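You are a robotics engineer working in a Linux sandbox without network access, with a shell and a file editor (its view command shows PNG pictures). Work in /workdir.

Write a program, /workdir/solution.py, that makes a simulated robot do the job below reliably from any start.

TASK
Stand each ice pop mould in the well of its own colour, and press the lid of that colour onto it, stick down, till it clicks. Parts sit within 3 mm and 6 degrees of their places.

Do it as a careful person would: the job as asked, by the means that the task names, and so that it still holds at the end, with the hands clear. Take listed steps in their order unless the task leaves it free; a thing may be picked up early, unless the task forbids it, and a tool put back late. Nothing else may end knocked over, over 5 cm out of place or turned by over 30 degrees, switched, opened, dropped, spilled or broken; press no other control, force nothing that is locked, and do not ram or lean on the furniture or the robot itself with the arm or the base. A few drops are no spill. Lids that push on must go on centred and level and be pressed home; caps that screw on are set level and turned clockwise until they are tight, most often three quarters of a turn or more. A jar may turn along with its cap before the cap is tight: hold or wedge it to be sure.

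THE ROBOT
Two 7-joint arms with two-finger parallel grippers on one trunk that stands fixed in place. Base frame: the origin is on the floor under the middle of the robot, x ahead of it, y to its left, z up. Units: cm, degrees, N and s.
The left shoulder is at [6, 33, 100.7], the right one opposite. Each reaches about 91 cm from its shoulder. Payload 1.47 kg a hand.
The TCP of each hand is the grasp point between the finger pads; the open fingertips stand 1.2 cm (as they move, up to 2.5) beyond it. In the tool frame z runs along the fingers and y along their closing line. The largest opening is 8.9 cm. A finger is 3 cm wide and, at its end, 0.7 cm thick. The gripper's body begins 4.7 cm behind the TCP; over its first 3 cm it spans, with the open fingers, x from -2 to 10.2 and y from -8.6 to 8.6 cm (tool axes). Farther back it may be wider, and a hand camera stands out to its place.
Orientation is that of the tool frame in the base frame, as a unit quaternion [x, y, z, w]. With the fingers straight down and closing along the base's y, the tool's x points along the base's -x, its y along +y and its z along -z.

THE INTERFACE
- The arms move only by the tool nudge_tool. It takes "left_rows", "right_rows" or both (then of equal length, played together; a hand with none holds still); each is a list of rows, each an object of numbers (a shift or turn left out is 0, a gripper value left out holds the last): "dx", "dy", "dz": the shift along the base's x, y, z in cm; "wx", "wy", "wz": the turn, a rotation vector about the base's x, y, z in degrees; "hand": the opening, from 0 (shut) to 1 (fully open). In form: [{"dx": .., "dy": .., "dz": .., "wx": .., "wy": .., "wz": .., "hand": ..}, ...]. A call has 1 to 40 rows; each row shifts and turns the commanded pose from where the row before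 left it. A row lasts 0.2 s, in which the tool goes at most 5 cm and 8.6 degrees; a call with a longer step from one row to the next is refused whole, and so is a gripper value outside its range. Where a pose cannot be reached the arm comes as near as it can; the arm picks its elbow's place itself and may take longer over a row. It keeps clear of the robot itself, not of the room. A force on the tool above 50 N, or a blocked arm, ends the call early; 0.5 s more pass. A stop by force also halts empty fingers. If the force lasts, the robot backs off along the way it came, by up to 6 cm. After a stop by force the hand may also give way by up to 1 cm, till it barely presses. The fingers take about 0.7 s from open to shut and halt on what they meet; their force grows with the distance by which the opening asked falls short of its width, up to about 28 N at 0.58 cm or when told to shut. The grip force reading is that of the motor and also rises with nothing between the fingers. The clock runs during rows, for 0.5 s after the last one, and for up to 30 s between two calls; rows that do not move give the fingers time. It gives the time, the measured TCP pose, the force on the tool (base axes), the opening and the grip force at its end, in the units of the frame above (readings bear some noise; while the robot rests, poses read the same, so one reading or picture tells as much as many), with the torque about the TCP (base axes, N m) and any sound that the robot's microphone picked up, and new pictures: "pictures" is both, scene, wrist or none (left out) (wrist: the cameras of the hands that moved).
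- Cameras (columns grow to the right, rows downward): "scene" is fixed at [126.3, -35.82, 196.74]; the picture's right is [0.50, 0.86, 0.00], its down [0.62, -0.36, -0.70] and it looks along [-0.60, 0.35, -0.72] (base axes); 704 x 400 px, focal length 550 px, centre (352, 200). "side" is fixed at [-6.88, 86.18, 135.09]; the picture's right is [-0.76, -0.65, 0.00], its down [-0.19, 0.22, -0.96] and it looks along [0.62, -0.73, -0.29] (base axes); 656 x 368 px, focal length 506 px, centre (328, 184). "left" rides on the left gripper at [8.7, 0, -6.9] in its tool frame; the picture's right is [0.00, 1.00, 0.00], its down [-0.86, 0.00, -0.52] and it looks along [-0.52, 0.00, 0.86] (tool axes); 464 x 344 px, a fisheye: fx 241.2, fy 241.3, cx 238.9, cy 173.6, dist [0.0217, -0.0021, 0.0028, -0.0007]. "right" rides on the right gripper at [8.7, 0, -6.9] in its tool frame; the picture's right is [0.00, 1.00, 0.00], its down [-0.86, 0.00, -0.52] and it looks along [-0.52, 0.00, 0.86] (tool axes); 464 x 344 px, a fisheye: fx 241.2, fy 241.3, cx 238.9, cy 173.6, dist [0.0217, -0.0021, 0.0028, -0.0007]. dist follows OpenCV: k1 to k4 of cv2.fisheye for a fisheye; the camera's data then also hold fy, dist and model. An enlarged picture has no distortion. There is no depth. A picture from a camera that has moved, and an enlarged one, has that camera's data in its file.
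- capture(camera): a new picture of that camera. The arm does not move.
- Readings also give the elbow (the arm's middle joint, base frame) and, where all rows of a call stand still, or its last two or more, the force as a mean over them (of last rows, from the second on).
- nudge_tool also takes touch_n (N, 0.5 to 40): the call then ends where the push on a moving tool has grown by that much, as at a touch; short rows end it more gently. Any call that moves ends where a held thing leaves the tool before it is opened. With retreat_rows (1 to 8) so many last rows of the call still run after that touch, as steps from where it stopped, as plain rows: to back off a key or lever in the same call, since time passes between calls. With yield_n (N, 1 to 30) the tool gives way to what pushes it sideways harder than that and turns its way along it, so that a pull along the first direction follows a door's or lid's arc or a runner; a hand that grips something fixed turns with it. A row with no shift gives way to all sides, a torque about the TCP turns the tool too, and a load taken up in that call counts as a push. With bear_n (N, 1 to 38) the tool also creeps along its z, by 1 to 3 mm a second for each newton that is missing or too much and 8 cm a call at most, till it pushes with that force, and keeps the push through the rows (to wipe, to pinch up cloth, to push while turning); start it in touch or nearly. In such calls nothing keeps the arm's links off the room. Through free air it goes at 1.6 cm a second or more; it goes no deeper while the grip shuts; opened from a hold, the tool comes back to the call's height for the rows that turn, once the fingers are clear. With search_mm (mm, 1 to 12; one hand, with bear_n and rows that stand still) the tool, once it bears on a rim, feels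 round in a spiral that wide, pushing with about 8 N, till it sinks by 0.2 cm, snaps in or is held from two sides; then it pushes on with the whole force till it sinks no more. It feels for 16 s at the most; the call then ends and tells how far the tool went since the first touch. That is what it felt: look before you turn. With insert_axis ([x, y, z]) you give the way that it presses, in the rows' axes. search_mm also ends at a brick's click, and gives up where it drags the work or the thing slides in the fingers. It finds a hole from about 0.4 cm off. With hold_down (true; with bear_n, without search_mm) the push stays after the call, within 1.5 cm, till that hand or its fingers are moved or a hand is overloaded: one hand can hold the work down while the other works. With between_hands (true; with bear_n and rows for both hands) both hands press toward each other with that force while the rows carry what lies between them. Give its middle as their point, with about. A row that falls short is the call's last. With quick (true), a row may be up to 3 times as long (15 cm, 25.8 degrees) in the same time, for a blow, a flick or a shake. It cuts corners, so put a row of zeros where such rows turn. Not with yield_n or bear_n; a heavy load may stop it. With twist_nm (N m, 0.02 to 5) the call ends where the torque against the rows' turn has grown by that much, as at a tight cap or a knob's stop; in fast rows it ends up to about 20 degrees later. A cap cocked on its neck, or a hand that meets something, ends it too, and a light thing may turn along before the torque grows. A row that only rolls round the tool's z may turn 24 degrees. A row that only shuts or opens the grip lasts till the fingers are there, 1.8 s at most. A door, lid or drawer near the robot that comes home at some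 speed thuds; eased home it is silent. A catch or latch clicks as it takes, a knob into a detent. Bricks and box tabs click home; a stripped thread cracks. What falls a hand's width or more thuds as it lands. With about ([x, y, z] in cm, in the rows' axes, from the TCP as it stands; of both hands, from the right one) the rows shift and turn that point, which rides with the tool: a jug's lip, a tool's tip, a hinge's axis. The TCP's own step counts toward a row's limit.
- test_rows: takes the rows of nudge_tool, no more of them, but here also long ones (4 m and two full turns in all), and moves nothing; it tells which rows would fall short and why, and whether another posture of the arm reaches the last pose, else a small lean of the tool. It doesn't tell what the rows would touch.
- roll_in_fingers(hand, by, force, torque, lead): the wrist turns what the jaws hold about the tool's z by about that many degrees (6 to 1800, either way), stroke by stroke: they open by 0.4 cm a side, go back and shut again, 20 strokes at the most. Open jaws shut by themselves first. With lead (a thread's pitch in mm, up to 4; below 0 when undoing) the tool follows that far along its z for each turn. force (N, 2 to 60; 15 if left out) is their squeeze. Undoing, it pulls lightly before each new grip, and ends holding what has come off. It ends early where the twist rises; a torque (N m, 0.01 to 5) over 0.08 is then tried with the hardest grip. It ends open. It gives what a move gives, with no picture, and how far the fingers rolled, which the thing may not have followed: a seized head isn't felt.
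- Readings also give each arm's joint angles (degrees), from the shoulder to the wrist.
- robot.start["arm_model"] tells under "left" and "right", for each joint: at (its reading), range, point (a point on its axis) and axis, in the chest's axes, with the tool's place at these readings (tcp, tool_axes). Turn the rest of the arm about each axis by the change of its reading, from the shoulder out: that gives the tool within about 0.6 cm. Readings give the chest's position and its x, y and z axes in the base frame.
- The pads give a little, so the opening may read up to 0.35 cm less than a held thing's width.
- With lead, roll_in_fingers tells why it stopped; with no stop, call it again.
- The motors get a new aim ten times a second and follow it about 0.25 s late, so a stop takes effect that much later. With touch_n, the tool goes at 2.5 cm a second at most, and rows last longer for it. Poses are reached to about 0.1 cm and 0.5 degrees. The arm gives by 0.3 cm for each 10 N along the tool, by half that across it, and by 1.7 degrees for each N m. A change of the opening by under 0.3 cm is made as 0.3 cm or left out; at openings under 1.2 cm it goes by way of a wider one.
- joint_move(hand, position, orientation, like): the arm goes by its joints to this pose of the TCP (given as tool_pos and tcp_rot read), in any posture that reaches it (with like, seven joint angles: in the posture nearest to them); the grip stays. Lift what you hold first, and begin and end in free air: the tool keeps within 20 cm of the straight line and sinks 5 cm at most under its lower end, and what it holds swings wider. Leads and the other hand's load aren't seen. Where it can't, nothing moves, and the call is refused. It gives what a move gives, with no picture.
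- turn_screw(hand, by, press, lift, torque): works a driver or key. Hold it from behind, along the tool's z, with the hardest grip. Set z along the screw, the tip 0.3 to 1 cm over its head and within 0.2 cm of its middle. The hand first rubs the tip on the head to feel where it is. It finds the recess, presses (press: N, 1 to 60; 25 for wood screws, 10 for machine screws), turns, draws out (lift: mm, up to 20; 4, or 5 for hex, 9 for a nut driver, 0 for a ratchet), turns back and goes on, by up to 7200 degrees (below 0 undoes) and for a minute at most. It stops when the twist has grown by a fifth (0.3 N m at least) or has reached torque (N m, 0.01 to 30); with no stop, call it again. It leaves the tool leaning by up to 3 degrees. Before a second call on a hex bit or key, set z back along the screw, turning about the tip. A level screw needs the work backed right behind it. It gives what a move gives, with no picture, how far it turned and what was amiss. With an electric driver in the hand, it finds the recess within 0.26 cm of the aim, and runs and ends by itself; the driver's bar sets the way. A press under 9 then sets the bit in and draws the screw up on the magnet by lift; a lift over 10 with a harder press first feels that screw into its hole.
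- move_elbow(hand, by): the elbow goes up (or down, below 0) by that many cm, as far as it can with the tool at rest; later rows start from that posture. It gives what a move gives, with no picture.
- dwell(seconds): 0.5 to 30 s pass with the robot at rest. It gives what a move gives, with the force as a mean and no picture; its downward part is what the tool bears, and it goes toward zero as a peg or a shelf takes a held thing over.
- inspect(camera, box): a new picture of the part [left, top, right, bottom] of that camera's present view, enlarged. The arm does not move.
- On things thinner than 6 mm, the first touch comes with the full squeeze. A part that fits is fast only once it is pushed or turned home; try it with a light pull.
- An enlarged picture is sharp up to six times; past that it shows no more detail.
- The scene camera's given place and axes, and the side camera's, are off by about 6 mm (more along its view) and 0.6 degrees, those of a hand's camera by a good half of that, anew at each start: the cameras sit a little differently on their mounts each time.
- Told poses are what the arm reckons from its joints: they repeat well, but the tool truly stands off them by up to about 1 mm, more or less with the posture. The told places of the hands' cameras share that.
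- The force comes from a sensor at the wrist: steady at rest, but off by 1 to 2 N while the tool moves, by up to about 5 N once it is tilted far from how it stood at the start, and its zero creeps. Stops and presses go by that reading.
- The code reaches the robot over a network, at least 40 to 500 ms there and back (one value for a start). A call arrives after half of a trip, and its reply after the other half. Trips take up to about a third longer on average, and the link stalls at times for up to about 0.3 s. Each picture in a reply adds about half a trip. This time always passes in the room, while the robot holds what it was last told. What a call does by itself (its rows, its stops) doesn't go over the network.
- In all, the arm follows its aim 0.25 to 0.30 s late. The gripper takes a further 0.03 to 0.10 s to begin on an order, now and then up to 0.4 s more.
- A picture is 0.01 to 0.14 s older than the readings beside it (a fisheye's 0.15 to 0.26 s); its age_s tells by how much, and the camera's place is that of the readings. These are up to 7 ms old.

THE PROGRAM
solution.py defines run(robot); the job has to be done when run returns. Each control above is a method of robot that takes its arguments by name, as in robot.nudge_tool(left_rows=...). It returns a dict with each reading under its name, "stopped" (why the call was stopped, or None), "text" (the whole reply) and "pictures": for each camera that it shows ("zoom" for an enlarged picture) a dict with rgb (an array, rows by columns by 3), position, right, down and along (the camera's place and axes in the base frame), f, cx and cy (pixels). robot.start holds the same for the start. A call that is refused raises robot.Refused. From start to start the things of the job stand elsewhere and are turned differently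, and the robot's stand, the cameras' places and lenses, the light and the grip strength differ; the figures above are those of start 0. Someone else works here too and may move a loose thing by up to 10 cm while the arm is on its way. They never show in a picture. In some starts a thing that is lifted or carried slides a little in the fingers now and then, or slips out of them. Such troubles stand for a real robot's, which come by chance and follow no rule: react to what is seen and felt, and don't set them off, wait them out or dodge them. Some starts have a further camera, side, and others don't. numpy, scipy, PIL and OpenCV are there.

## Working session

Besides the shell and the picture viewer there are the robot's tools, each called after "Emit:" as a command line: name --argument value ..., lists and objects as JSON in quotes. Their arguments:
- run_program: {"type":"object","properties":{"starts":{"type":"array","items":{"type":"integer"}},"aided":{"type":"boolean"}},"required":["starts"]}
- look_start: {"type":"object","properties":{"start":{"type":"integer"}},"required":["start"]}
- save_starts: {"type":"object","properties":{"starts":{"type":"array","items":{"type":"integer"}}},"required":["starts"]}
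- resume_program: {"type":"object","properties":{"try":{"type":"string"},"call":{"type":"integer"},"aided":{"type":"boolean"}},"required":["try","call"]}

Start 0 reads:
time: 0.0
left_tool_pos: [34.34, 61.31, 116.58]
left_tcp_rot: [0.0, 1.0, 0.0, 0.0]
left_wrist_force: [0.0, 0.0, 0.0]
left_wrist_torque: [0.0, 0.0, 0.0]
left_opening: 8.88
left_grasp_force: 0.1
left_joint angles: [-41.4, -12.0, -2.9, 96.8, -0.6, 95.1, 135.7]
left_elbow: [5.1, 32.6, 130.42]
right_tool_pos: [37.49, -11.33, 118.17]
right_tcp_rot: [0.0, 1.0, 0.0, 0.0]
right_wrist_force: [0.0, 0.0, 0.0]
right_wrist_torque: [0.0, 0.0, 0.0]
right_opening: 8.88
right_grasp_force: 0.0
right_joint angles: [55.1, -15.2, -16.3, 96.4, -4.3, 98.2, -141.3]
right_elbow: [5.58, -36.19, 130.26]
chest position: [0.0, 0.02, 100.7]
chest axes: [[1.0, 0.0004, 0.0], [-0.0004, 1.0, 0.0], [0.0, 0.0, 1.0]]
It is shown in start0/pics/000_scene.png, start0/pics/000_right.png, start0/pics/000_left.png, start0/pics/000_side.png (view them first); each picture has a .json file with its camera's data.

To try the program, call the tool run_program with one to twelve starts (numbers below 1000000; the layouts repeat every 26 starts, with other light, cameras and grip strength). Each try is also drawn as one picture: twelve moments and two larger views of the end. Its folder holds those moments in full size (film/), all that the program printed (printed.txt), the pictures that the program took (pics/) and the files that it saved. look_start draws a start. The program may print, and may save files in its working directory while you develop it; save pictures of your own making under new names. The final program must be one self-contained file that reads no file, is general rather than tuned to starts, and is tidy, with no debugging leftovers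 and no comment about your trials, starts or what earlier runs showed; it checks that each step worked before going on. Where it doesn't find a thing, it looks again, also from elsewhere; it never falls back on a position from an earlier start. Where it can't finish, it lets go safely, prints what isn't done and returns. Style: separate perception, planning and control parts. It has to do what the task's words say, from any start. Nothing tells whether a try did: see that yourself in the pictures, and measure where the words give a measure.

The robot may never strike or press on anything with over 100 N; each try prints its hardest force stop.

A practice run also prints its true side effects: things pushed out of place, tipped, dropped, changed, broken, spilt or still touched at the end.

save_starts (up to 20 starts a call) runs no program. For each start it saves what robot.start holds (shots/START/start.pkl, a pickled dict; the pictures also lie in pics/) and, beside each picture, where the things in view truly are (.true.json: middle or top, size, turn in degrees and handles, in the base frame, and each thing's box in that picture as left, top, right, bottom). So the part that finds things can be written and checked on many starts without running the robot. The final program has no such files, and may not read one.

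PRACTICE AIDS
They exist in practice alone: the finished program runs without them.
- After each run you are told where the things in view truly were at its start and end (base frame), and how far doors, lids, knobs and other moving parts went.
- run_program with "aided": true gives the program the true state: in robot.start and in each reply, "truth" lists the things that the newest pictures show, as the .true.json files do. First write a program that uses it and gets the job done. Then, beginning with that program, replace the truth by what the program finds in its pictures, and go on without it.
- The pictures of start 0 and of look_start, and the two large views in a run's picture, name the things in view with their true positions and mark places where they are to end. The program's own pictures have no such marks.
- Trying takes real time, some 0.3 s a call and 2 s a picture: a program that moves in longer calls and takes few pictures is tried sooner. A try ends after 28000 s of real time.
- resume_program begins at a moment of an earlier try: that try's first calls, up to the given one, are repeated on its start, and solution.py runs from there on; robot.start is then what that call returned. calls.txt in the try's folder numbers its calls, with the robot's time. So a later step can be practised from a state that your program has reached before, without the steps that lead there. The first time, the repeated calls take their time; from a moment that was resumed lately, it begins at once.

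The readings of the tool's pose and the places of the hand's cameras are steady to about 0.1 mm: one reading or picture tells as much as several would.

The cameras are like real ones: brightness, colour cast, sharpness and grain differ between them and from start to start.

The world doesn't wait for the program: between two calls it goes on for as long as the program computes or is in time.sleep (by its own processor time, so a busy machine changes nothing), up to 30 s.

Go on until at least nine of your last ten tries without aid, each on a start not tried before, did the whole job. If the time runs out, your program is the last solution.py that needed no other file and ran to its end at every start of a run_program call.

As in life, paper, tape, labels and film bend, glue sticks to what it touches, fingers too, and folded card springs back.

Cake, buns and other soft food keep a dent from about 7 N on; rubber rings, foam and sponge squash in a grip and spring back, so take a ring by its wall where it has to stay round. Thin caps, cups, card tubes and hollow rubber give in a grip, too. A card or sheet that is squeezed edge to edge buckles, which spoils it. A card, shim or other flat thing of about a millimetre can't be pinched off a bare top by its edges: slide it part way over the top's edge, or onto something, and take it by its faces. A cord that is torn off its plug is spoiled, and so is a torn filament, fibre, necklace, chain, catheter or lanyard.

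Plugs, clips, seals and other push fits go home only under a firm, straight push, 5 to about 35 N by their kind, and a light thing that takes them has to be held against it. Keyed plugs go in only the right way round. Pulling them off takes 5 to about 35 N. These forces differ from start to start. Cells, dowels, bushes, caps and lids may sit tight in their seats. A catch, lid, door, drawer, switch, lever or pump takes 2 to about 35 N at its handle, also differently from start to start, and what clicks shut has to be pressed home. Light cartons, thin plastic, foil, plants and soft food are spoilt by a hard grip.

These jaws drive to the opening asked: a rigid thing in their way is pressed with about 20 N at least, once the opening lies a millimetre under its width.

```bash
cd /workdir; ls -laR . | head -50; for f in start0/pics/*.json; do echo $f; cat $f; echo; done; nproc; free -g; python3 -V
```

```text
.:
total 16
drwxr-xr-x  4 agent agent 4096 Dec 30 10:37 .
drwxr-xr-x 22 root  root  4096 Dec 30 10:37 ..
drwxr-xr-x  2 agent agent 4096 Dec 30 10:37 pics
drwxr-xr-x  3 agent agent 4096 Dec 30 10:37 start0

./pics:
total 8
drwxr-xr-x 2 agent agent 4096 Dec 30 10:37 .
drwxr-xr-x 4 agent agent 4096 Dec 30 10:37 ..

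./start0:
total 12
drwxr-xr-x 3 agent agent 4096 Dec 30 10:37 .
drwxr-xr-x 4 agent agent 4096 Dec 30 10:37 ..
drwxr-xr-x 2 agent agent 4096 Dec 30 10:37 pics

./start0/pics:
total 1364
drwxr-xr-x 2 agent agent   4096 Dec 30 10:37 .
drwxr-xr-x 3 agent agent   4096 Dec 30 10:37 ..
-rw-r--r-- 1 agent agent    268 Jan  1  1970 000_left.json
-rw-r--r-- 1 agent agent 256480 Jan  1  1970 000_left.png
-rw-r--r-- 1 agent agent    269 Jan  1  1970 000_right.json
-rw-r--r-- 1 agent agent 229015 Jan  1  1970 000_right.png
-rw-r--r-- 1 agent agent    195 Jan  1  1970 000_scene.json
-rw-r--r-- 1 agent agent 463793 Jan  1  1970 000_scene.png
-rw-r--r-- 1 agent agent    196 Jan  1  1970 000_side.json
-rw-r--r-- 1 agent agent 414454 Jan  1  1970 000_side.png
start0/pics/000_left.json
{"position": [25.71, 61.35, 123.52], "right": [0.0003, 1.0, 0.0006], "down": [0.8554, -0.0006, 0.518], "along": [0.518, 0.0004, -0.8554], "f": 241.2, "cx": 238.9, "cy": 173.6, "fy": 241.3, "dist": [0.0217, -0.0021, 0.0028, -0.0007], "model": "fisheye", "age_s": 0.226}
start0/pics/000_right.json
{"position": [28.77, -11.37, 125.09], "right": [-0.0001, 1.0, 0.0001], "down": [0.8556, -0.0, 0.5175], "along": [0.5175, 0.0001, -0.8556], "f": 241.2, "cx": 238.9, "cy": 173.6, "fy": 241.3, "dist": [0.0217, -0.0021, 0.0028, -0.0007], "model": "fisheye", "age_s": 0.198}
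start0/pics/000_scene.json
{"position": [126.3, -35.82, 196.74], "right": [0.504, 0.8637, 0.0], "down": [0.6187, -0.3611, -0.6977], "along": [-0.6026, 0.3517, -0.7164], "f": 549.5, "cx": 352.0, "cy": 200.0, "age_s": 0.104}
start0/pics/000_side.json
{"position": [-6.88, 86.18, 135.09], "right": [-0.763, -0.6464, 0.0], "down": [-0.1859, 0.2194, -0.9578], "along": [0.6191, -0.7308, -0.2875], "f": 505.5, "cx": 328.0, "cy": 184.0, "age_s": 0.059}
2
               total        used        free      shared  buff/cache   available
Mem:               3           0           3           0           0           3
Swap:              0           0           0
Python 3.13.15
```

View /workdir/start0/pics/000_scene.png

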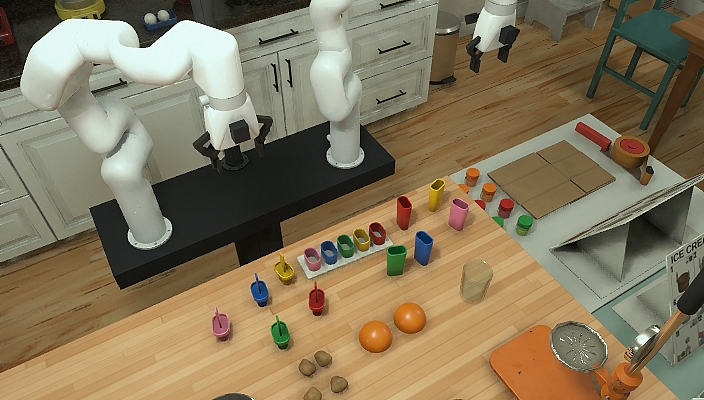

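View /workdir/start0/pics/000_right.png

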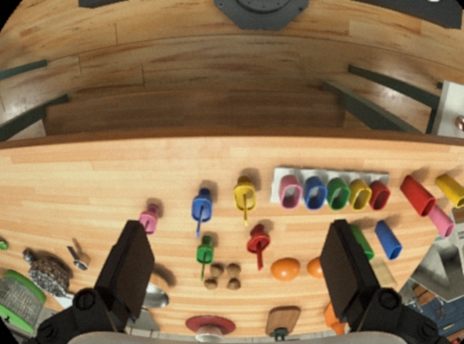

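View /workdir/start0/pics/000_left.png

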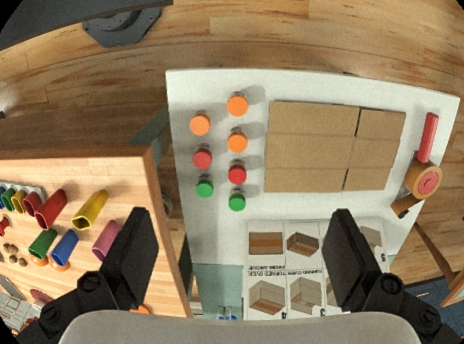

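View /workdir/start0/pics/000_side.png

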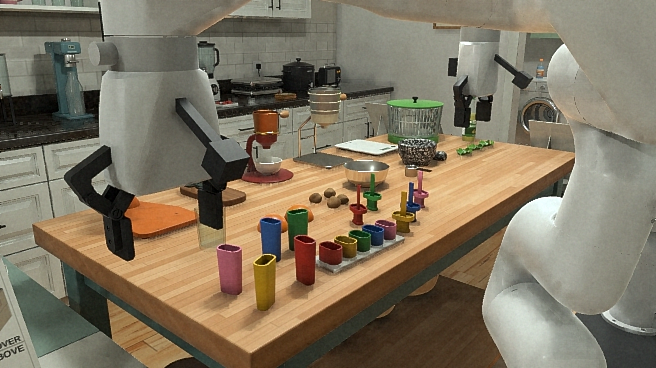

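Emit:
save_starts --starts '[0,1,2,3,4,5,6,7,8,9,10,11,12,13,14,15,16,17,18,19]'

```text
shots/0: start.pkl, 
shots/1: start.pkl, 
shots/2: start.pkl, 
shots/3: start.pkl, 
shots/4: start.pkl, 
shots/5: start.pkl, 
shots/6: start.pkl, 
shots/7: start.pkl, 
shots/8: start.pkl, 
shots/9: start.pkl, 
shots/10: start.pkl, 
shots/11: start.pkl, 
shots/12: start.pkl, 
shots/13: start.pkl, 
shots/14: start.pkl, 
shots/15: start.pkl, 
shots/16: start.pkl, 
shots/17: start.pkl, 
shots/18: start.pkl, 
shots/19: start.pkl, 
```

Emit:
look_start --start 1

```text
time: 0.0
left_tool_pos: [31.91, 3.04, 115.57]
left_tcp_rot: [0.0, 1.0, 0.0, 0.0]
left_wrist_force: [0.0, 0.0, 0.0]
left_wrist_torque: [0.0, 0.0, 0.0]
left_opening: 8.88
left_grasp_force: 0.1
left_joint angles: [42.1, -13.5, 5.8, 99.9, 1.4, 93.6, -132.2]
left_elbow: [4.31, 33.81, 130.4]
right_tool_pos: [35.07, -30.2, 116.98]
right_tcp_rot: [0.0, 1.0, 0.0, 0.0]
right_wrist_force: [0.0, 0.0, 0.0]
right_wrist_torque: [0.0, 0.0, 0.0]
right_opening: 8.88
right_grasp_force: 0.1
right_joint angles: [77.8, -48.7, -35.6, 109.9, -27.9, 110.5, -138.1]
right_elbow: [4.89, -52.39, 123.19]
chest position: [-0.02, 0.0, 100.69]
chest axes: [[1.0, 0.0, 0.0], [0.0, 1.0, 0.0], [0.0, 0.0, 1.0]]
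pictures: runs/002_start1/pics/000_scene.png, runs/002_start1/pics/000_right.png, runs/002_start1/pics/000_left.png, runs/002_start1/pics/000_side.png
```

```bash
cd /workdir; ls -R shots/0 runs; cat shots/0/pics/*scene.true.json; echo; python3 -c "
import pickle
d=pickle.load(open('shots/0/start.pkl','rb'))
for k,v in d.items():
    if k!='pictures': print(k, v)
for k,v in d['pictures'].items(): print(k, {a:(b if a!='rgb' else b.shape) for a,b in v.items()})
"
```

```text
runs:
002_start1

runs/002_start1:
pics

runs/002_start1/pics:
000_left.json
000_left.png
000_right.json
000_right.png
000_scene.json
000_scene.png
000_side.json
000_side.png

shots/0:
pics
start.pkl

shots/0/pics:
000_left.json
000_left.png
000_right.json
000_right.png
000_scene.json
000_scene.png
000_side.json
000_side.png

stopped None
text time: 0.0
left_tool_pos: [34.34, 61.31, 116.58]
left_tcp_rot: [0.0, 1.0, 0.0, 0.0]
left_wrist_force: [0.0, 0.0, 0.0]
left_wrist_torque: [0.0, 0.0, 0.0]
left_opening: 8.88
left_grasp_force: 0.1
left_joint angles: [-41.4, -12.0, -2.9, 96.8, -0.6, 95.1, 135.7]
left_elbow: [5.1, 32.6, 130.42]
right_tool_pos: [37.49, -11.33, 118.17]
right_tcp_rot: [0.0, 1.0, 0.0, 0.0]
right_wrist_force: [0.0, 0.0, 0.0]
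right_wrist_torque: [0.0, 0.0, 0.0]
right_opening: 8.88
right_grasp_force: 0.0
right_joint angles: [55.1, -15.2, -16.3, 96.4, -4.3, 98.2, -141.3]
right_elbow: [5.58, -36.19, 130.26]
chest position: [0.0, 0.02, 100.7]
chest axes: [[1.0, 0.0004, 0.0], [-0.0004, 1.0, 0.0], [0.0, 0.0, 1.0]]
time 0.0
left_tool_pos [34.34, 61.31, 116.58]
left_tcp_rot [0.0, 1.0, 0.0, 0.0]
left_wrist_force [0.0, 0.0, 0.0]
left_wrist_torque [0.0, 0.0, 0.0]
left_opening 8.88
left_grasp_force 0.1
left_joint angles [-41.4, -12.0, -2.9, 96.8, -0.6, 95.1, 135.7]
left_elbow [5.1, 32.6, 130.42]
right_tool_pos [37.49, -11.33, 118.17]
right_tcp_rot [0.0, 1.0, 0.0, 0.0]
right_wrist_force [0.0, 0.0, 0.0]
right_wrist_torque [0.0, 0.0, 0.0]
right_opening 8.88
right_grasp_force 0.0
right_joint angles [55.1, -15.2, -16.3, 96.4, -4.3, 98.2, -141.3]
right_elbow [5.58, -36.19, 130.26]
chest position [0.0, 0.02, 100.7]
chest axes [[1.0, 0.0004, 0.0], [-0.0004, 1.0, 0.0], [0.0, 0.0, 1.0]]
arm_model {'left': {'at': [-41.39, -12.04, -2.95, 96.84, -0.62, 95.14, 135.68], 'range': [[-175.0, 175.0], [-116.0, 118.0], [-175.0, 175.0], [-3.0, 181.0], [-175.0, 175.0], [-95.0, 178.0], [-175.0, 175.0]], 'point': [[6.0, 33.0, 0.0], [6.0, 33.0, 0.0], [1.41, 28.96, 28.66], [5.08, 32.55, 29.75], [28.92, 55.96, 40.56], [28.92, 55.96, 40.56], [34.36, 61.27, 30.87]], 'axis': [[0.0, 0.0, -1.0], [-0.6612, 0.7502, 0.0], [0.1565, 0.138, -0.978], [-0.6981, 0.7159, -0.0107], [-0.7124, -0.696, -0.0904], [-0.6988, 0.7153, 0.0001], [-0.0005, -0.0006, 1.0]], 'slides': [False, False, False, False, False, False, False], 'tcp': [34.37, 61.28, 15.89], 'tool_axes': [[-1.0, -0.0002, -0.0005], [-0.0002, 1.0, 0.0006], [0.0005, 0.0006, -1.0]]}, 'right': {'at': [55.11, -15.23, -16.34, 96.41, -4.28, 98.19, -141.33], 'range': [[-175.0, 175.0], [-116.0, 118.0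], [-175.0, 175.0], [-3.0, 181.0], [-175.0, 175.0], [-95.0, 178.0], [-175.0, 175.0]], 'point': [[6.0, -33.0, 0.0], [6.0, -33.0, 0.0], [1.6, -39.31, 28.27], [5.59, -36.17, 29.59], [31.55, -16.12, 42.13], [31.55, -16.12, 42.13], [37.48, -11.36, 32.44]], 'axis': [[0.0, 0.0, 1.0], [-0.8202, 0.572, 0.0], [-0.1503, -0.2155, 0.9649], [-0.6318, 0.7716, 0.0739], [0.7725, 0.6188, 0.1428], [-0.6252, 0.7805, 0.0001], [0.0001, 0.0003, -1.0]], 'slides': [False, False, False, False, False, False, False], 'tcp': [37.48, -11.36, 17.46], 'tool_axes': [[-1.0, -0.0005, -0.0001], [-0.0005, 1.0, 0.0003], [0.0001, 0.0003, -1.0]]}}
scene {'position': array([126.3 , -35.82, 196.74]), 'right': array([0.504 , 0.8637, 0.    ]), 'down': array([ 0.6187, -0.3611, -0.6977]), 'along': array([-0.6026,  0.3517, -0.7164]), 'f': 549.5, 'cx': 352.0, 'cy': 200.0, 'age_s': 0.104, 'rgb': (400, 704, 3)}
right {'position': array([ 28.77, -11.37, 125.09]), 'right': array([-1.e-04,  1.e+00,  1.e-04]), 'down': array([ 0.8556, -0.    ,  0.5175]), 'along': array([ 5.175e-01,  1.000e-04, -8.556e-01]), 'f': 241.2, 'cx': 238.9, 'cy': 173.6, 'fy': 241.3, 'dist': array([ 0.0217, -0.0021,  0.0028, -0.0007]), 'model': 'fisheye', 'age_s': 0.198, 'rgb': (344, 464, 3)}
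left {'position': array([ 25.71,  61.35, 123.52]), 'right': array([3.e-04, 1.e+00, 6.e-04]), 'down': array([ 8.554e-01, -6.000e-04,  5.180e-01]), 'along': array([ 5.180e-01,  4.000e-04, -8.554e-01]), 'f': 241.2, 'cx': 238.9, 'cy': 173.6, 'fy': 241.3, 'dist': array([ 0.0217, -0.0021,  0.0028, -0.0007]), 'model': 'fisheye', 'age_s': 0.226, 'rgb': (344, 464, 3)}
side {'position': array([ -6.88,  86.18, 135.09]), 'right': array([-0.763 , -0.6464,  0.    ]), 'down': array([-0.1859,  0.2194, -0.9578]), 'along': array([ 0.6191, -0.7308, -0.2875]), 'f': 505.5, 'cx': 328.0, 'cy': 184.0, 'age_s': 0.059, 'rgb': (368, 656, 3)}cat: 'shots/0/pics/*scene.true.json': No such file or directory
```

View /workdir/runs/002_start1/pics/000_scene.png

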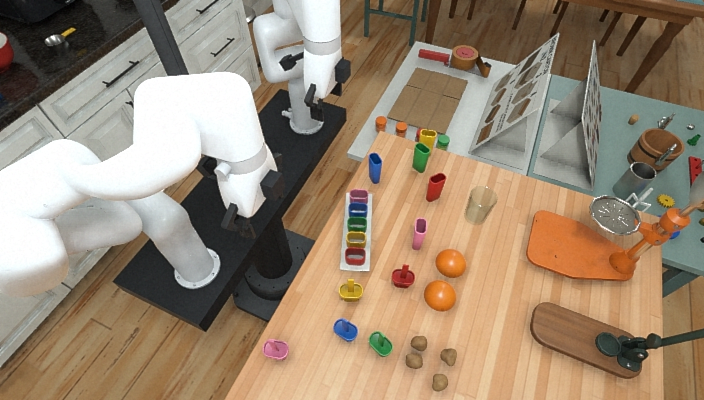

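View /workdir/runs/002_start1/pics/000_side.png

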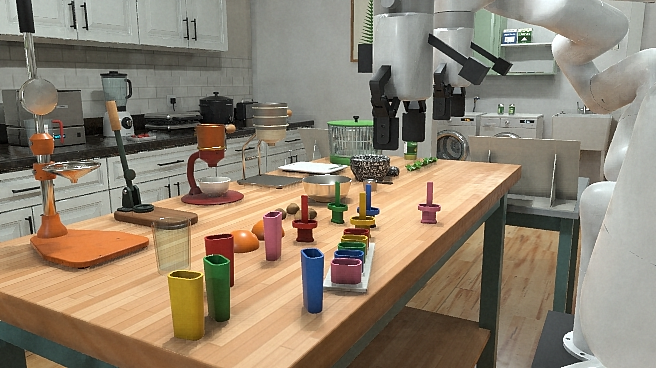

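```bash
cd /workdir; find . -name '*true*' | head; ls shots/1/pics shots/2/pics shots/3/pics
cat > solution.py <<'E'
import pickle
def run(robot):
    print(robot.start.keys())
    print(robot.start.get('truth'))
    r = robot.capture(camera='scene')
    print(r.keys()); print(r['text']); print(r.get('truth'))
    print([m for m in dir(robot) if not m.startswith('_')])
E
```

```text
shots/1/pics:
000_left.json
000_left.png
000_right.json
000_right.png
000_scene.json
000_scene.png
000_side.json
000_side.png

shots/2/pics:
000_left.json
000_left.png
000_right.json
000_right.png
000_scene.json
000_scene.png
000_side.json
000_side.png

shots/3/pics:
000_left.json
000_left.png
000_right.json
000_right.png
000_scene.json
000_scene.png
000_side.json
000_side.png
```

Emit:
run_program --starts '[0]' --aided true

```text
start 0: the program ran to its end; ended at 1 s after 1 calls; force stops 0; side effects: none; picture: runs/003_start0/film.png
truly, at the start (base frame, cm): 
truly, at the end (base frame, cm): 
dict_keys(['stopped', 'text', 'time', 'left_tool_pos', 'left_tcp_rot', 'left_wrist_force', 'left_wrist_torque', 'left_opening', 'left_grasp_force', 'left_joint angles', 'left_elbow', 'right_tool_pos', 'right_tcp_rot', 'right_wrist_force', 'right_wrist_torque', 'right_opening', 'right_grasp_force', 'right_joint angles', 'right_elbow', 'chest position', 'chest axes', 'truth', 'pictures', 'arm_model'])
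[]
dict_keys(['stopped', 'text', 'taken', 'truth', 'pictures'])
taken
[]
['Refused', 'start']
```

View /workdir/runs/003_start0/film.png

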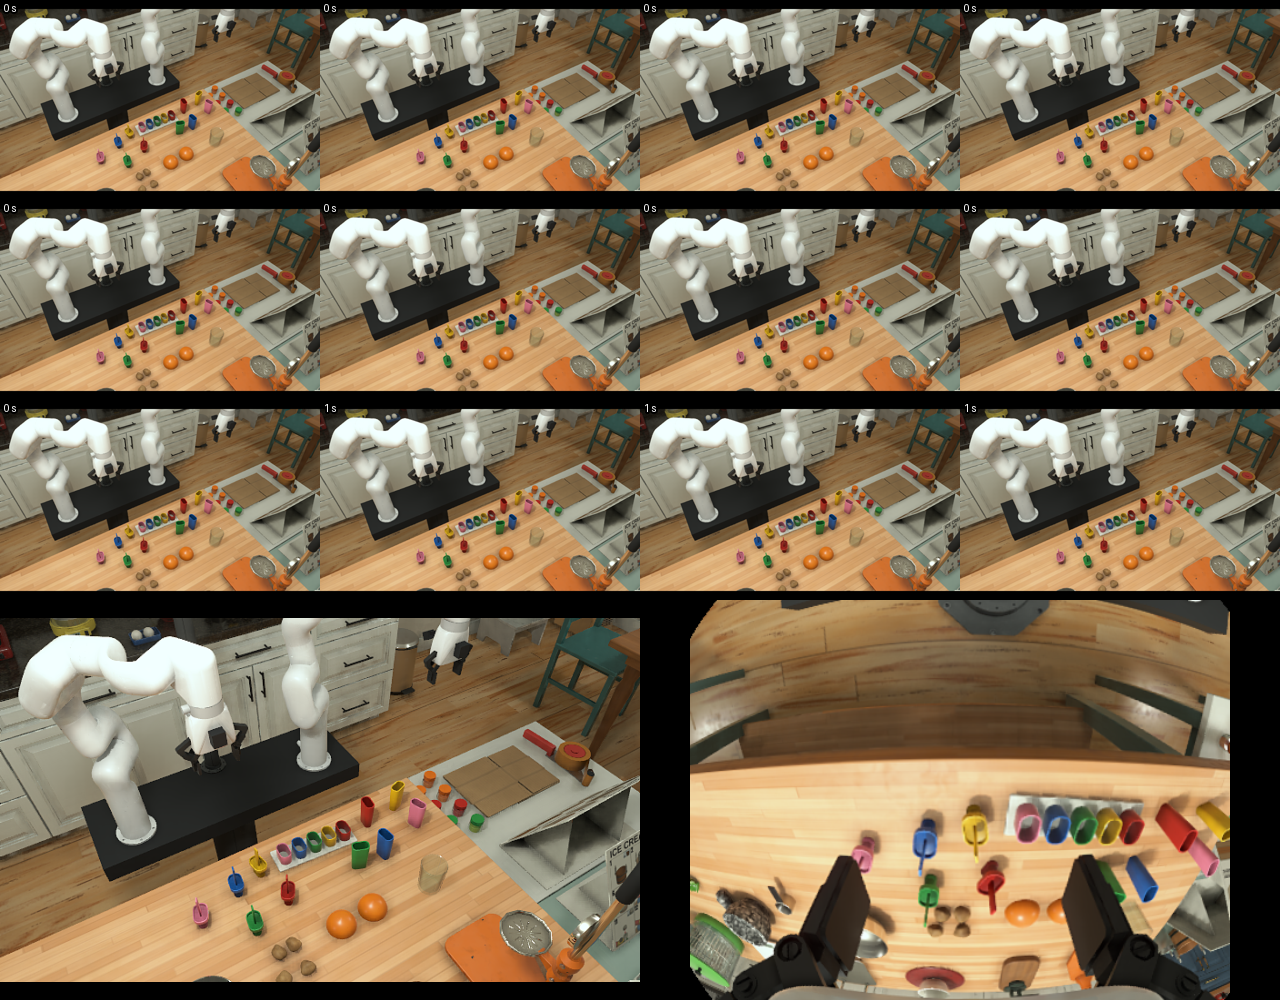

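```bash
cd /workdir; ls -R runs/003_start0 | head -40; mkdir -p dev tmp; python3 -c "
from PIL import Image
import pickle
for g in range(2):
    W=Image.new('RGB',(704*3,400*4))
    for i in range(10):
        s=g*10+i
        W.paste(Image.open(f'shots/{s}/pics/000_scene.png'),((i%3)*704,(i//3)*400))
    W.save(f'tmp/ov{g}.png')
for s in range(20):
    d=pickle.load(open(f'shots/{s}/start.pkl','rb'))
    print(s,d['left_tool_pos'],d['right_tool_pos'],d['chest position'],list(d['pictures']),d['pictures']['scene']['position'],d['pictures']['scene']['rgb'].shape, d['pictures']['right']['rgb'].shape, d['pictures']['right']['f'])
"
```

```text
runs/003_start0:
calls.txt
film
film.png
pics
printed.txt
solution.py

runs/003_start0/film:
00_0s.png
01_0s.png
02_0s.png
03_0s.png
04_0s.png
05_0s.png
06_0s.png
07_0s.png
08_0s.png
09_1s.png
10_1s.png
11_1s.png

runs/003_start0/pics:
000_left.json
000_left.png
000_right.json
000_right.png
000_scene.json
000_scene.png
000_side.json
000_side.png
001_scene.json
001_scene.png
0 [34.34, 61.31, 116.58] [37.49, -11.33, 118.17] [0.0, 0.02, 100.7] ['scene', 'right', 'left', 'side'] [126.3  -35.82 196.74] (400, 704, 3) (344, 464, 3) 241.2
1 [31.91, 3.04, 115.57] [35.07, -30.2, 116.98] [-0.02, 0.0, 100.69] ['scene', 'right', 'left', 'side'] [ 66.88 -60.05 176.02] (400, 704, 3) (344, 464, 3) 241.2
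2 [34.35, 61.34, 119.65] [37.43, -11.51, 123.99] [-0.0, -0.0, 100.7] ['scene', 'right', 'left', 'side'] [ 83.74 -27.4  181.51] (400, 704, 3) (344, 464, 3) 241.2
3 [34.89, 17.75, 124.72] [37.28, -12.06, 117.79] [-0.01, 0.0, 100.71] ['scene', 'right', 'left', 'side'] [105.93 -23.5  156.58] (400, 704, 3) (344, 464, 3) 241.2
4 [36.25, 14.9, 114.7] [32.74, -21.42, 117.95] [0.0, 0.01, 100.7] ['scene', 'right', 'left', 'side'] [ 97.38  30.68 170.51] (400, 704, 3) (344, 464, 3) 241.2
5 [42.64, 49.17, 120.77] [28.86, -26.52, 123.23] [0.01, 0.02, 100.7] ['scene', 'right', 'left', 'side'] [110.06  79.27 193.69] (400, 704, 3) (344, 464, 3) 241.2
6 [37.3, 11.88, 119.46] [34.91, -17.68, 117.89] [0.01, -0.0, 100.69] ['scene', 'right', 'left', 'side'] [ 74.83 -65.81 172.2 ] (400, 704, 3) (344, 464, 3) 241.2
7 [42.36, 49.74, 116.86] [35.47, -29.76, 114.83] [0.0, -0.01, 100.71] ['scene', 'right', 'left', 'side'] [126.37  67.2  193.61] (400, 704, 3) (344, 464, 3) 241.2
8 [47.03, 64.34, 112.85] [33.9, -19.67, 124.75] [0.02, -0.02, 100.7] ['scene', 'right', 'left', 'side'] [102.08  65.84 175.54] (400, 704, 3) (344, 464, 3) 241.2
9 [37.43, 11.52, 118.67] [34.31, -18.94, 119.59] [-0.01, 0.01, 100.71] ['scene', 'right', 'left', 'side'] [ 91.82  75.63 193.33] (400, 704, 3) (344, 464, 3) 241.2
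10 [35.86, 15.83, 117.9] [34.69, -18.19, 115.63] [0.0, 0.0, 100.7] ['scene', 'right', 'left', 'side'] [ 72.44  65.26 152.77] (400, 704, 3) (344, 464, 3) 241.2
11 [41.4, 51.76, 116.45] [28.65, -26.64, 122.28] [0.0, -0.02, 100.69] ['scene', 'right', 'left', 'side'] [108.74  -4.7  187.92] (400, 704, 3) (344, 464, 3) 241.2
12 [37.7, 10.49, 118.03] [32.89, -21.35, 123.0] [-0.02, 0.0, 100.69] ['scene', 'right', 'left', 'side'] [ 65.6  -60.4  168.07] (400, 704, 3) (344, 464, 3) 241.2
13 [46.38, 65.19, 112.76] [36.07, -15.25, 122.75] [0.02, -0.02, 100.7] ['scene', 'right', 'left', 'side'] [122.66  13.57 173.82] (400, 704, 3) (344, 464, 3) 241.2
14 [42.01, 50.48, 115.54] [33.39, -32.08, 116.66] [0.02, -0.0, 100.7] ['scene', 'right', 'left', 'side'] [ 63.46 -70.67 171.35] (400, 704, 3) (344, 464, 3) 241.2
15 [36.52, 13.97, 124.87] [35.83, -15.7, 125.08] [0.0, -0.02, 100.7] ['scene', 'right', 'left', 'side'] [ 88.93  38.78 167.5 ] (400, 704, 3) (344, 464, 3) 241.2
16 [43.43, 47.24, 121.96] [30.03, -25.1, 122.94] [-0.0, 0.0, 100.7] ['scene', 'right', 'left', 'side'] [111.34  -2.18 177.12] (400, 704, 3) (344, 464, 3) 241.2
17 [39.42, 55.03, 119.8] [30.4, -64.8, 116.88] [0.01, 0.01, 100.69] ['scene', 'right', 'left', 'side'] [ 94.97 109.93 185.4 ] (400, 704, 3) (344, 464, 3) 241.2
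18 [34.73, 18.15, 118.52] [35.64, -16.25, 121.55] [-0.0, 0.01, 100.69] ['scene', 'right', 'left', 'side'] [ 55.85  72.66 159.83] (400, 704, 3) (344, 464, 3) 241.2
19 [38.46, 56.44, 115.13] [31.67, -63.72, 116.94] [-0.01, -0.0, 100.71] ['scene', 'right', 'left', 'side'] [ 80.86  74.13 182.27] (400, 704, 3) (344, 464, 3) 241.2
```

View /workdir/tmp/ov0.png

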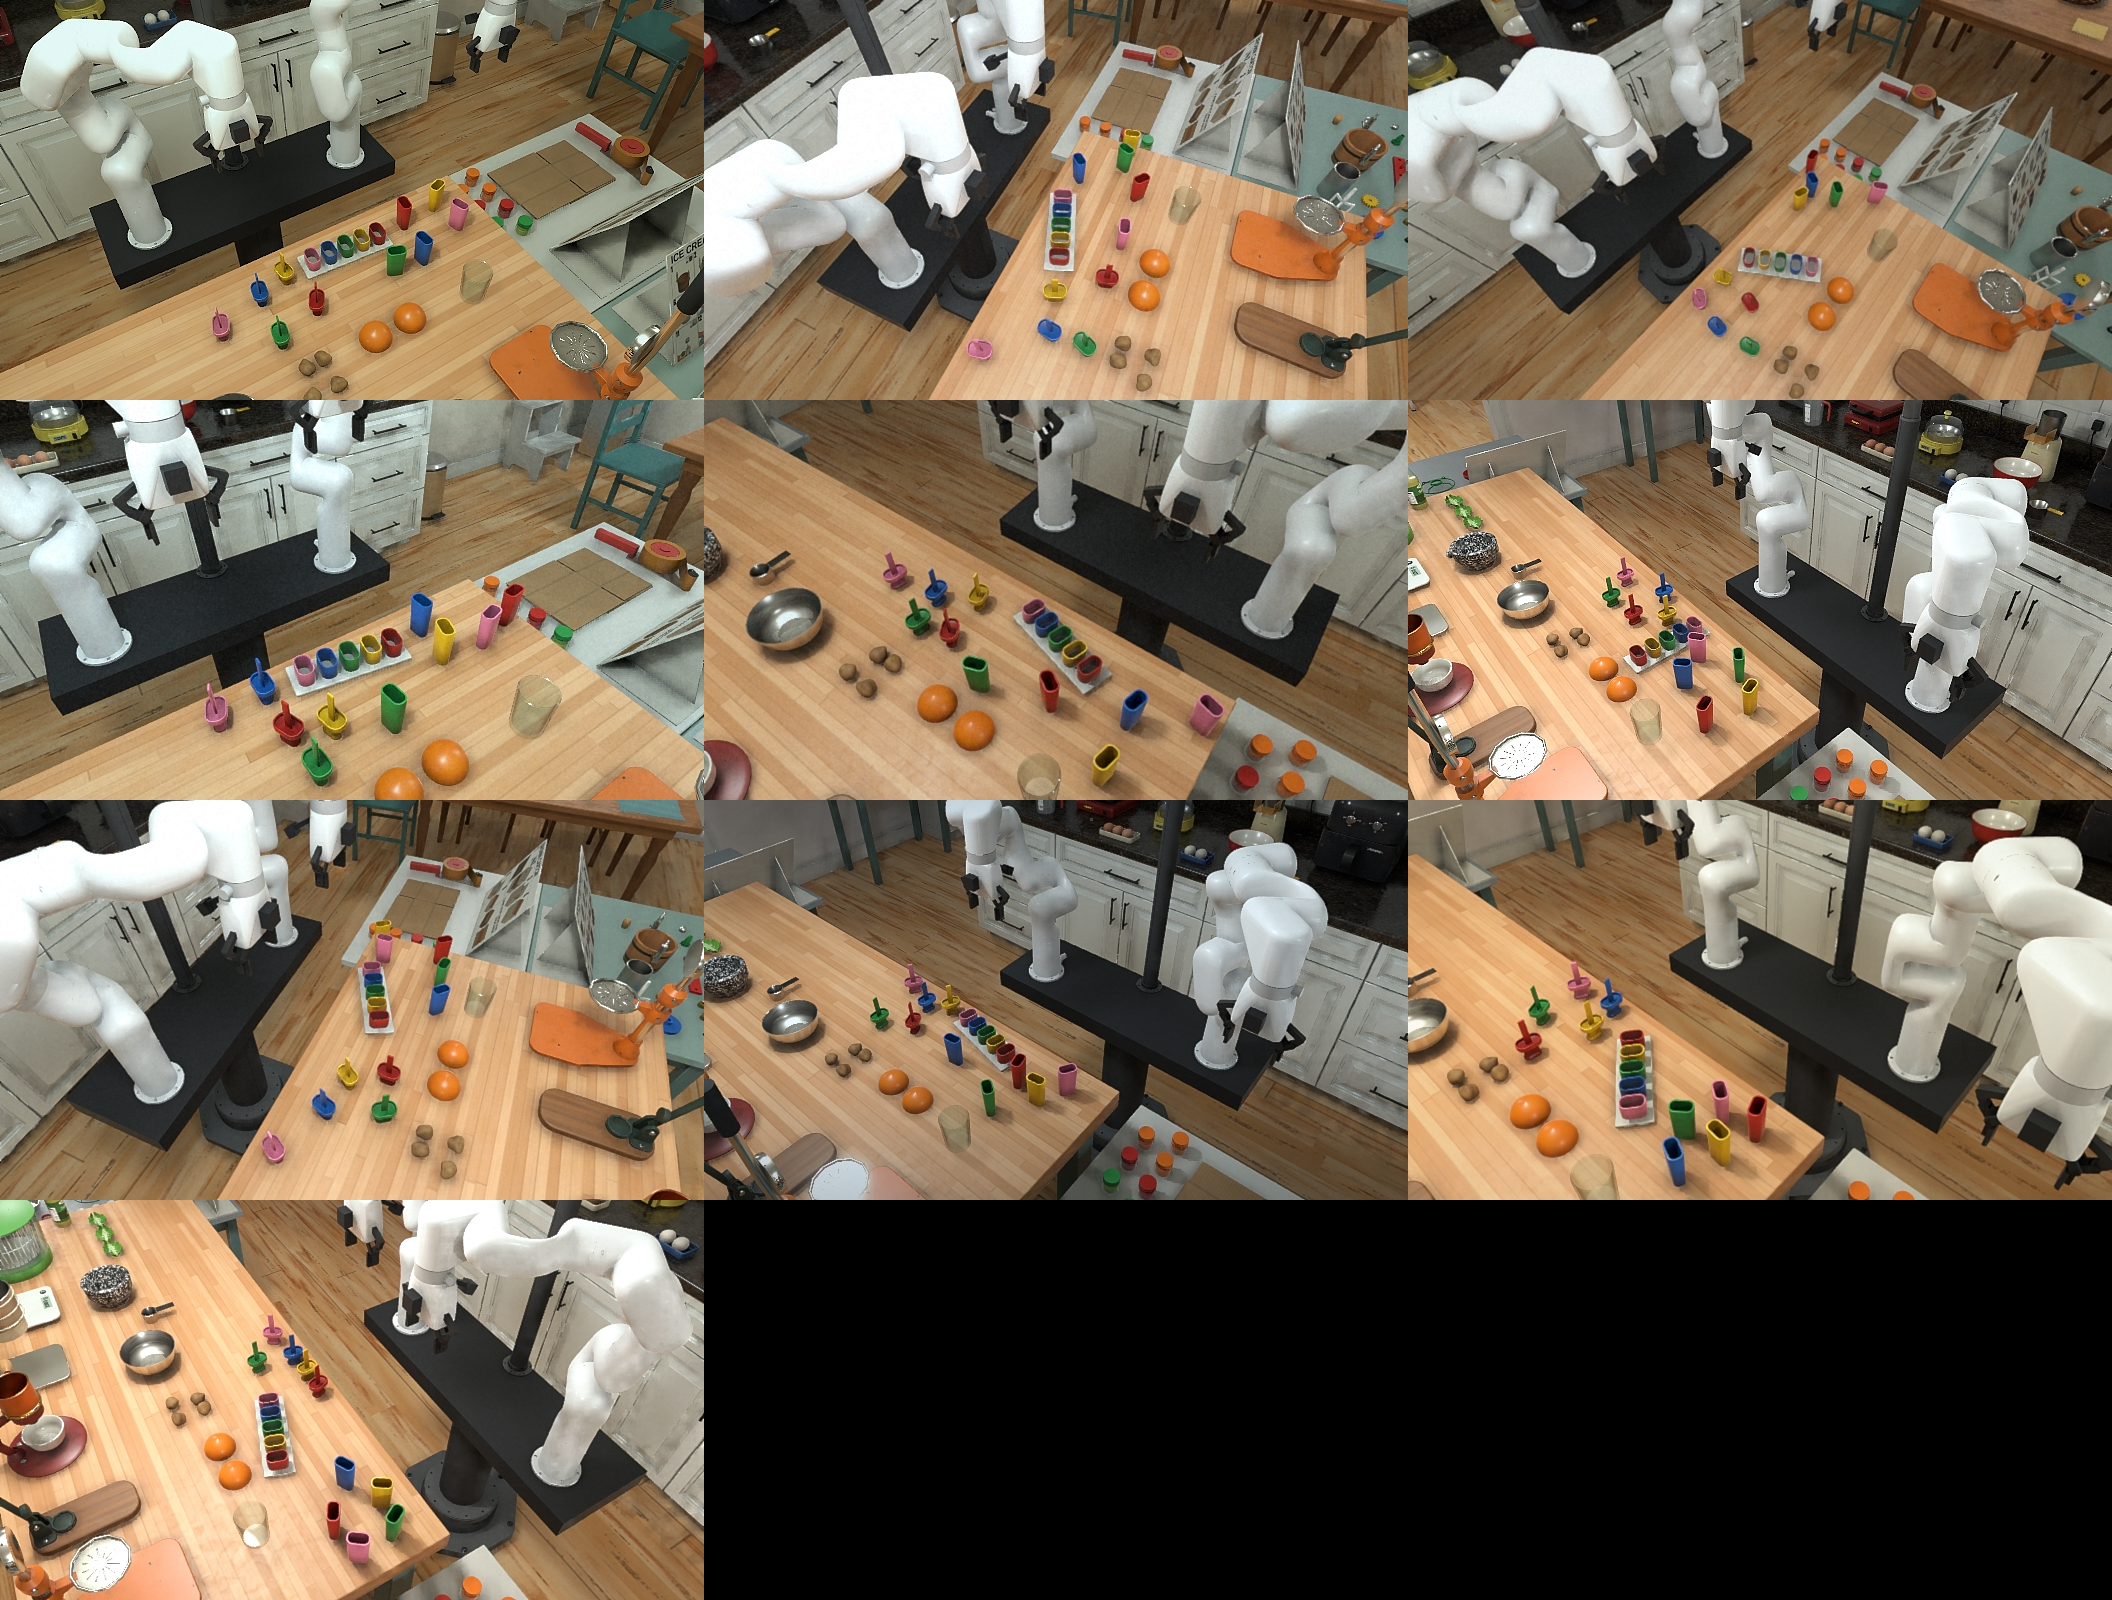

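View /workdir/tmp/ov1.png

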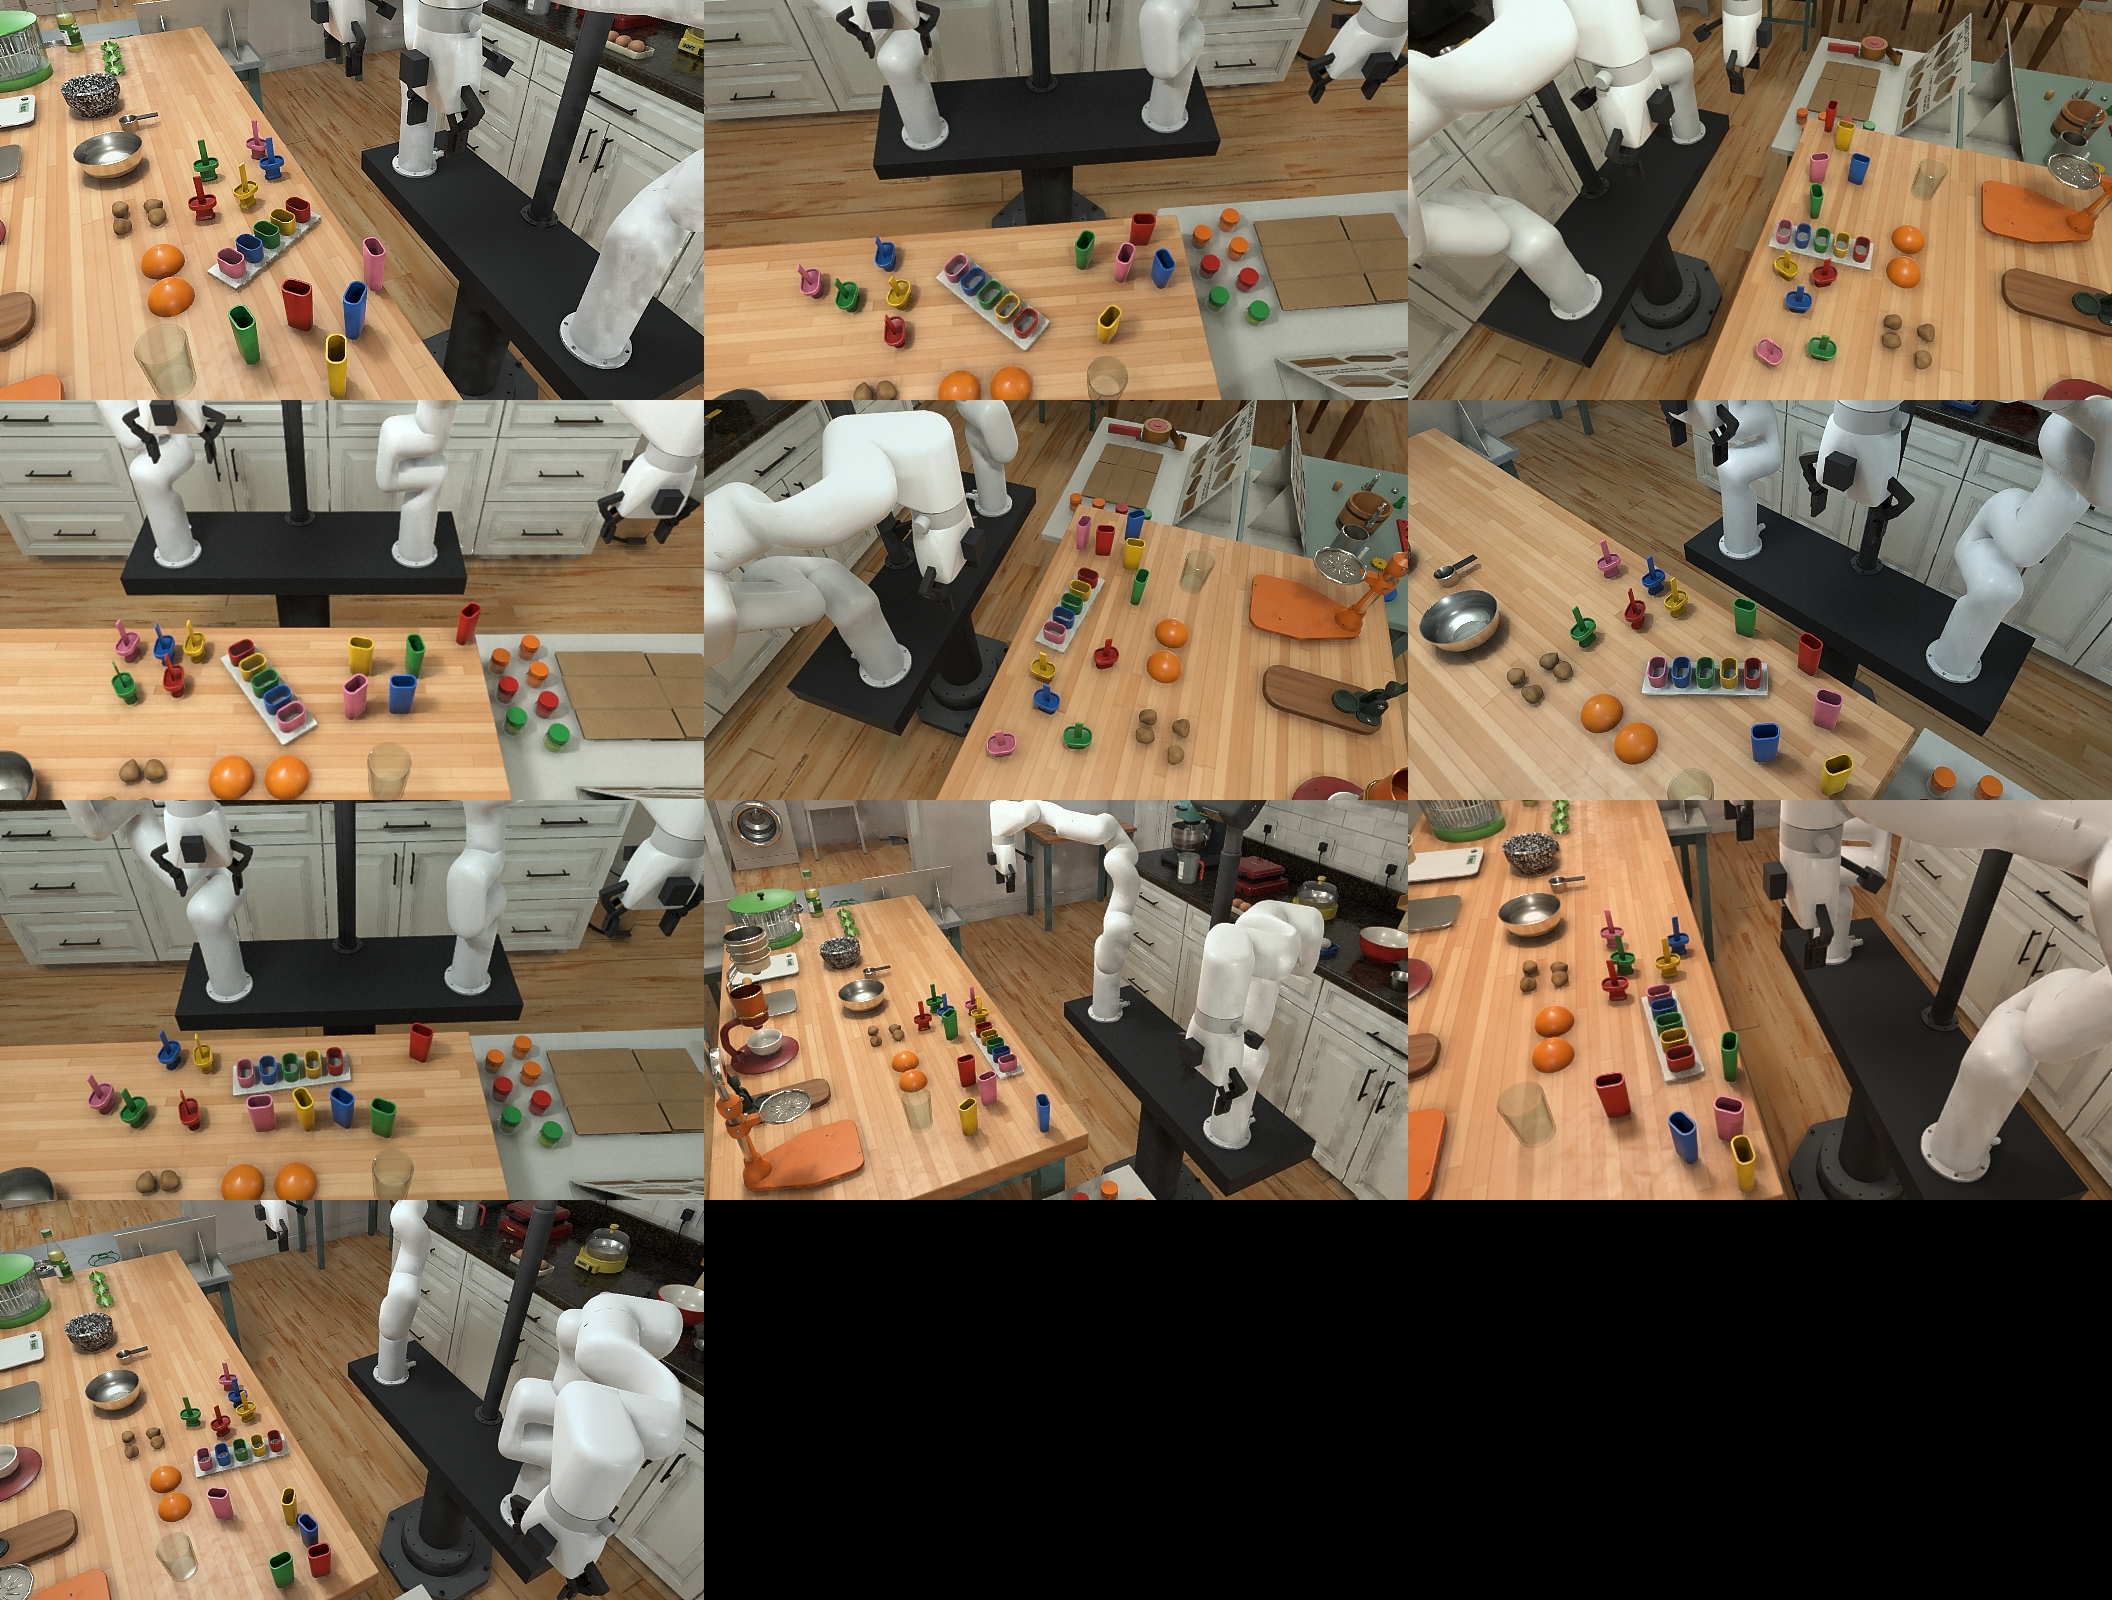

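```bash
cd /workdir; cat > solution.py <<'E'
def run(robot):
    for box in ([335,160,445,240],[205,225,335,315],[310,210,420,280],[345,165,405,235],[385,160,435,240]):
        r = robot.inspect(camera='side', box=box)
        z=r['pictures']['zoom']; print({a:(b if a!='rgb' else b.shape) for a,b in z.items()})
    for box in ([200,245,340,355],[290,215,400,285],[380,170,480,280]):
        r = robot.inspect(camera='scene', box=box)
    r = robot.inspect(camera='right', box=[180,160,290,280])
    z=r['pictures']['zoom']; print({a:(b if a!='rgb' else b.shape) for a,b in z.items()}); print(r['text'])
    r = robot.inspect(camera='right', box=[265,150,400,230])
E
```

```text
(no output)
```

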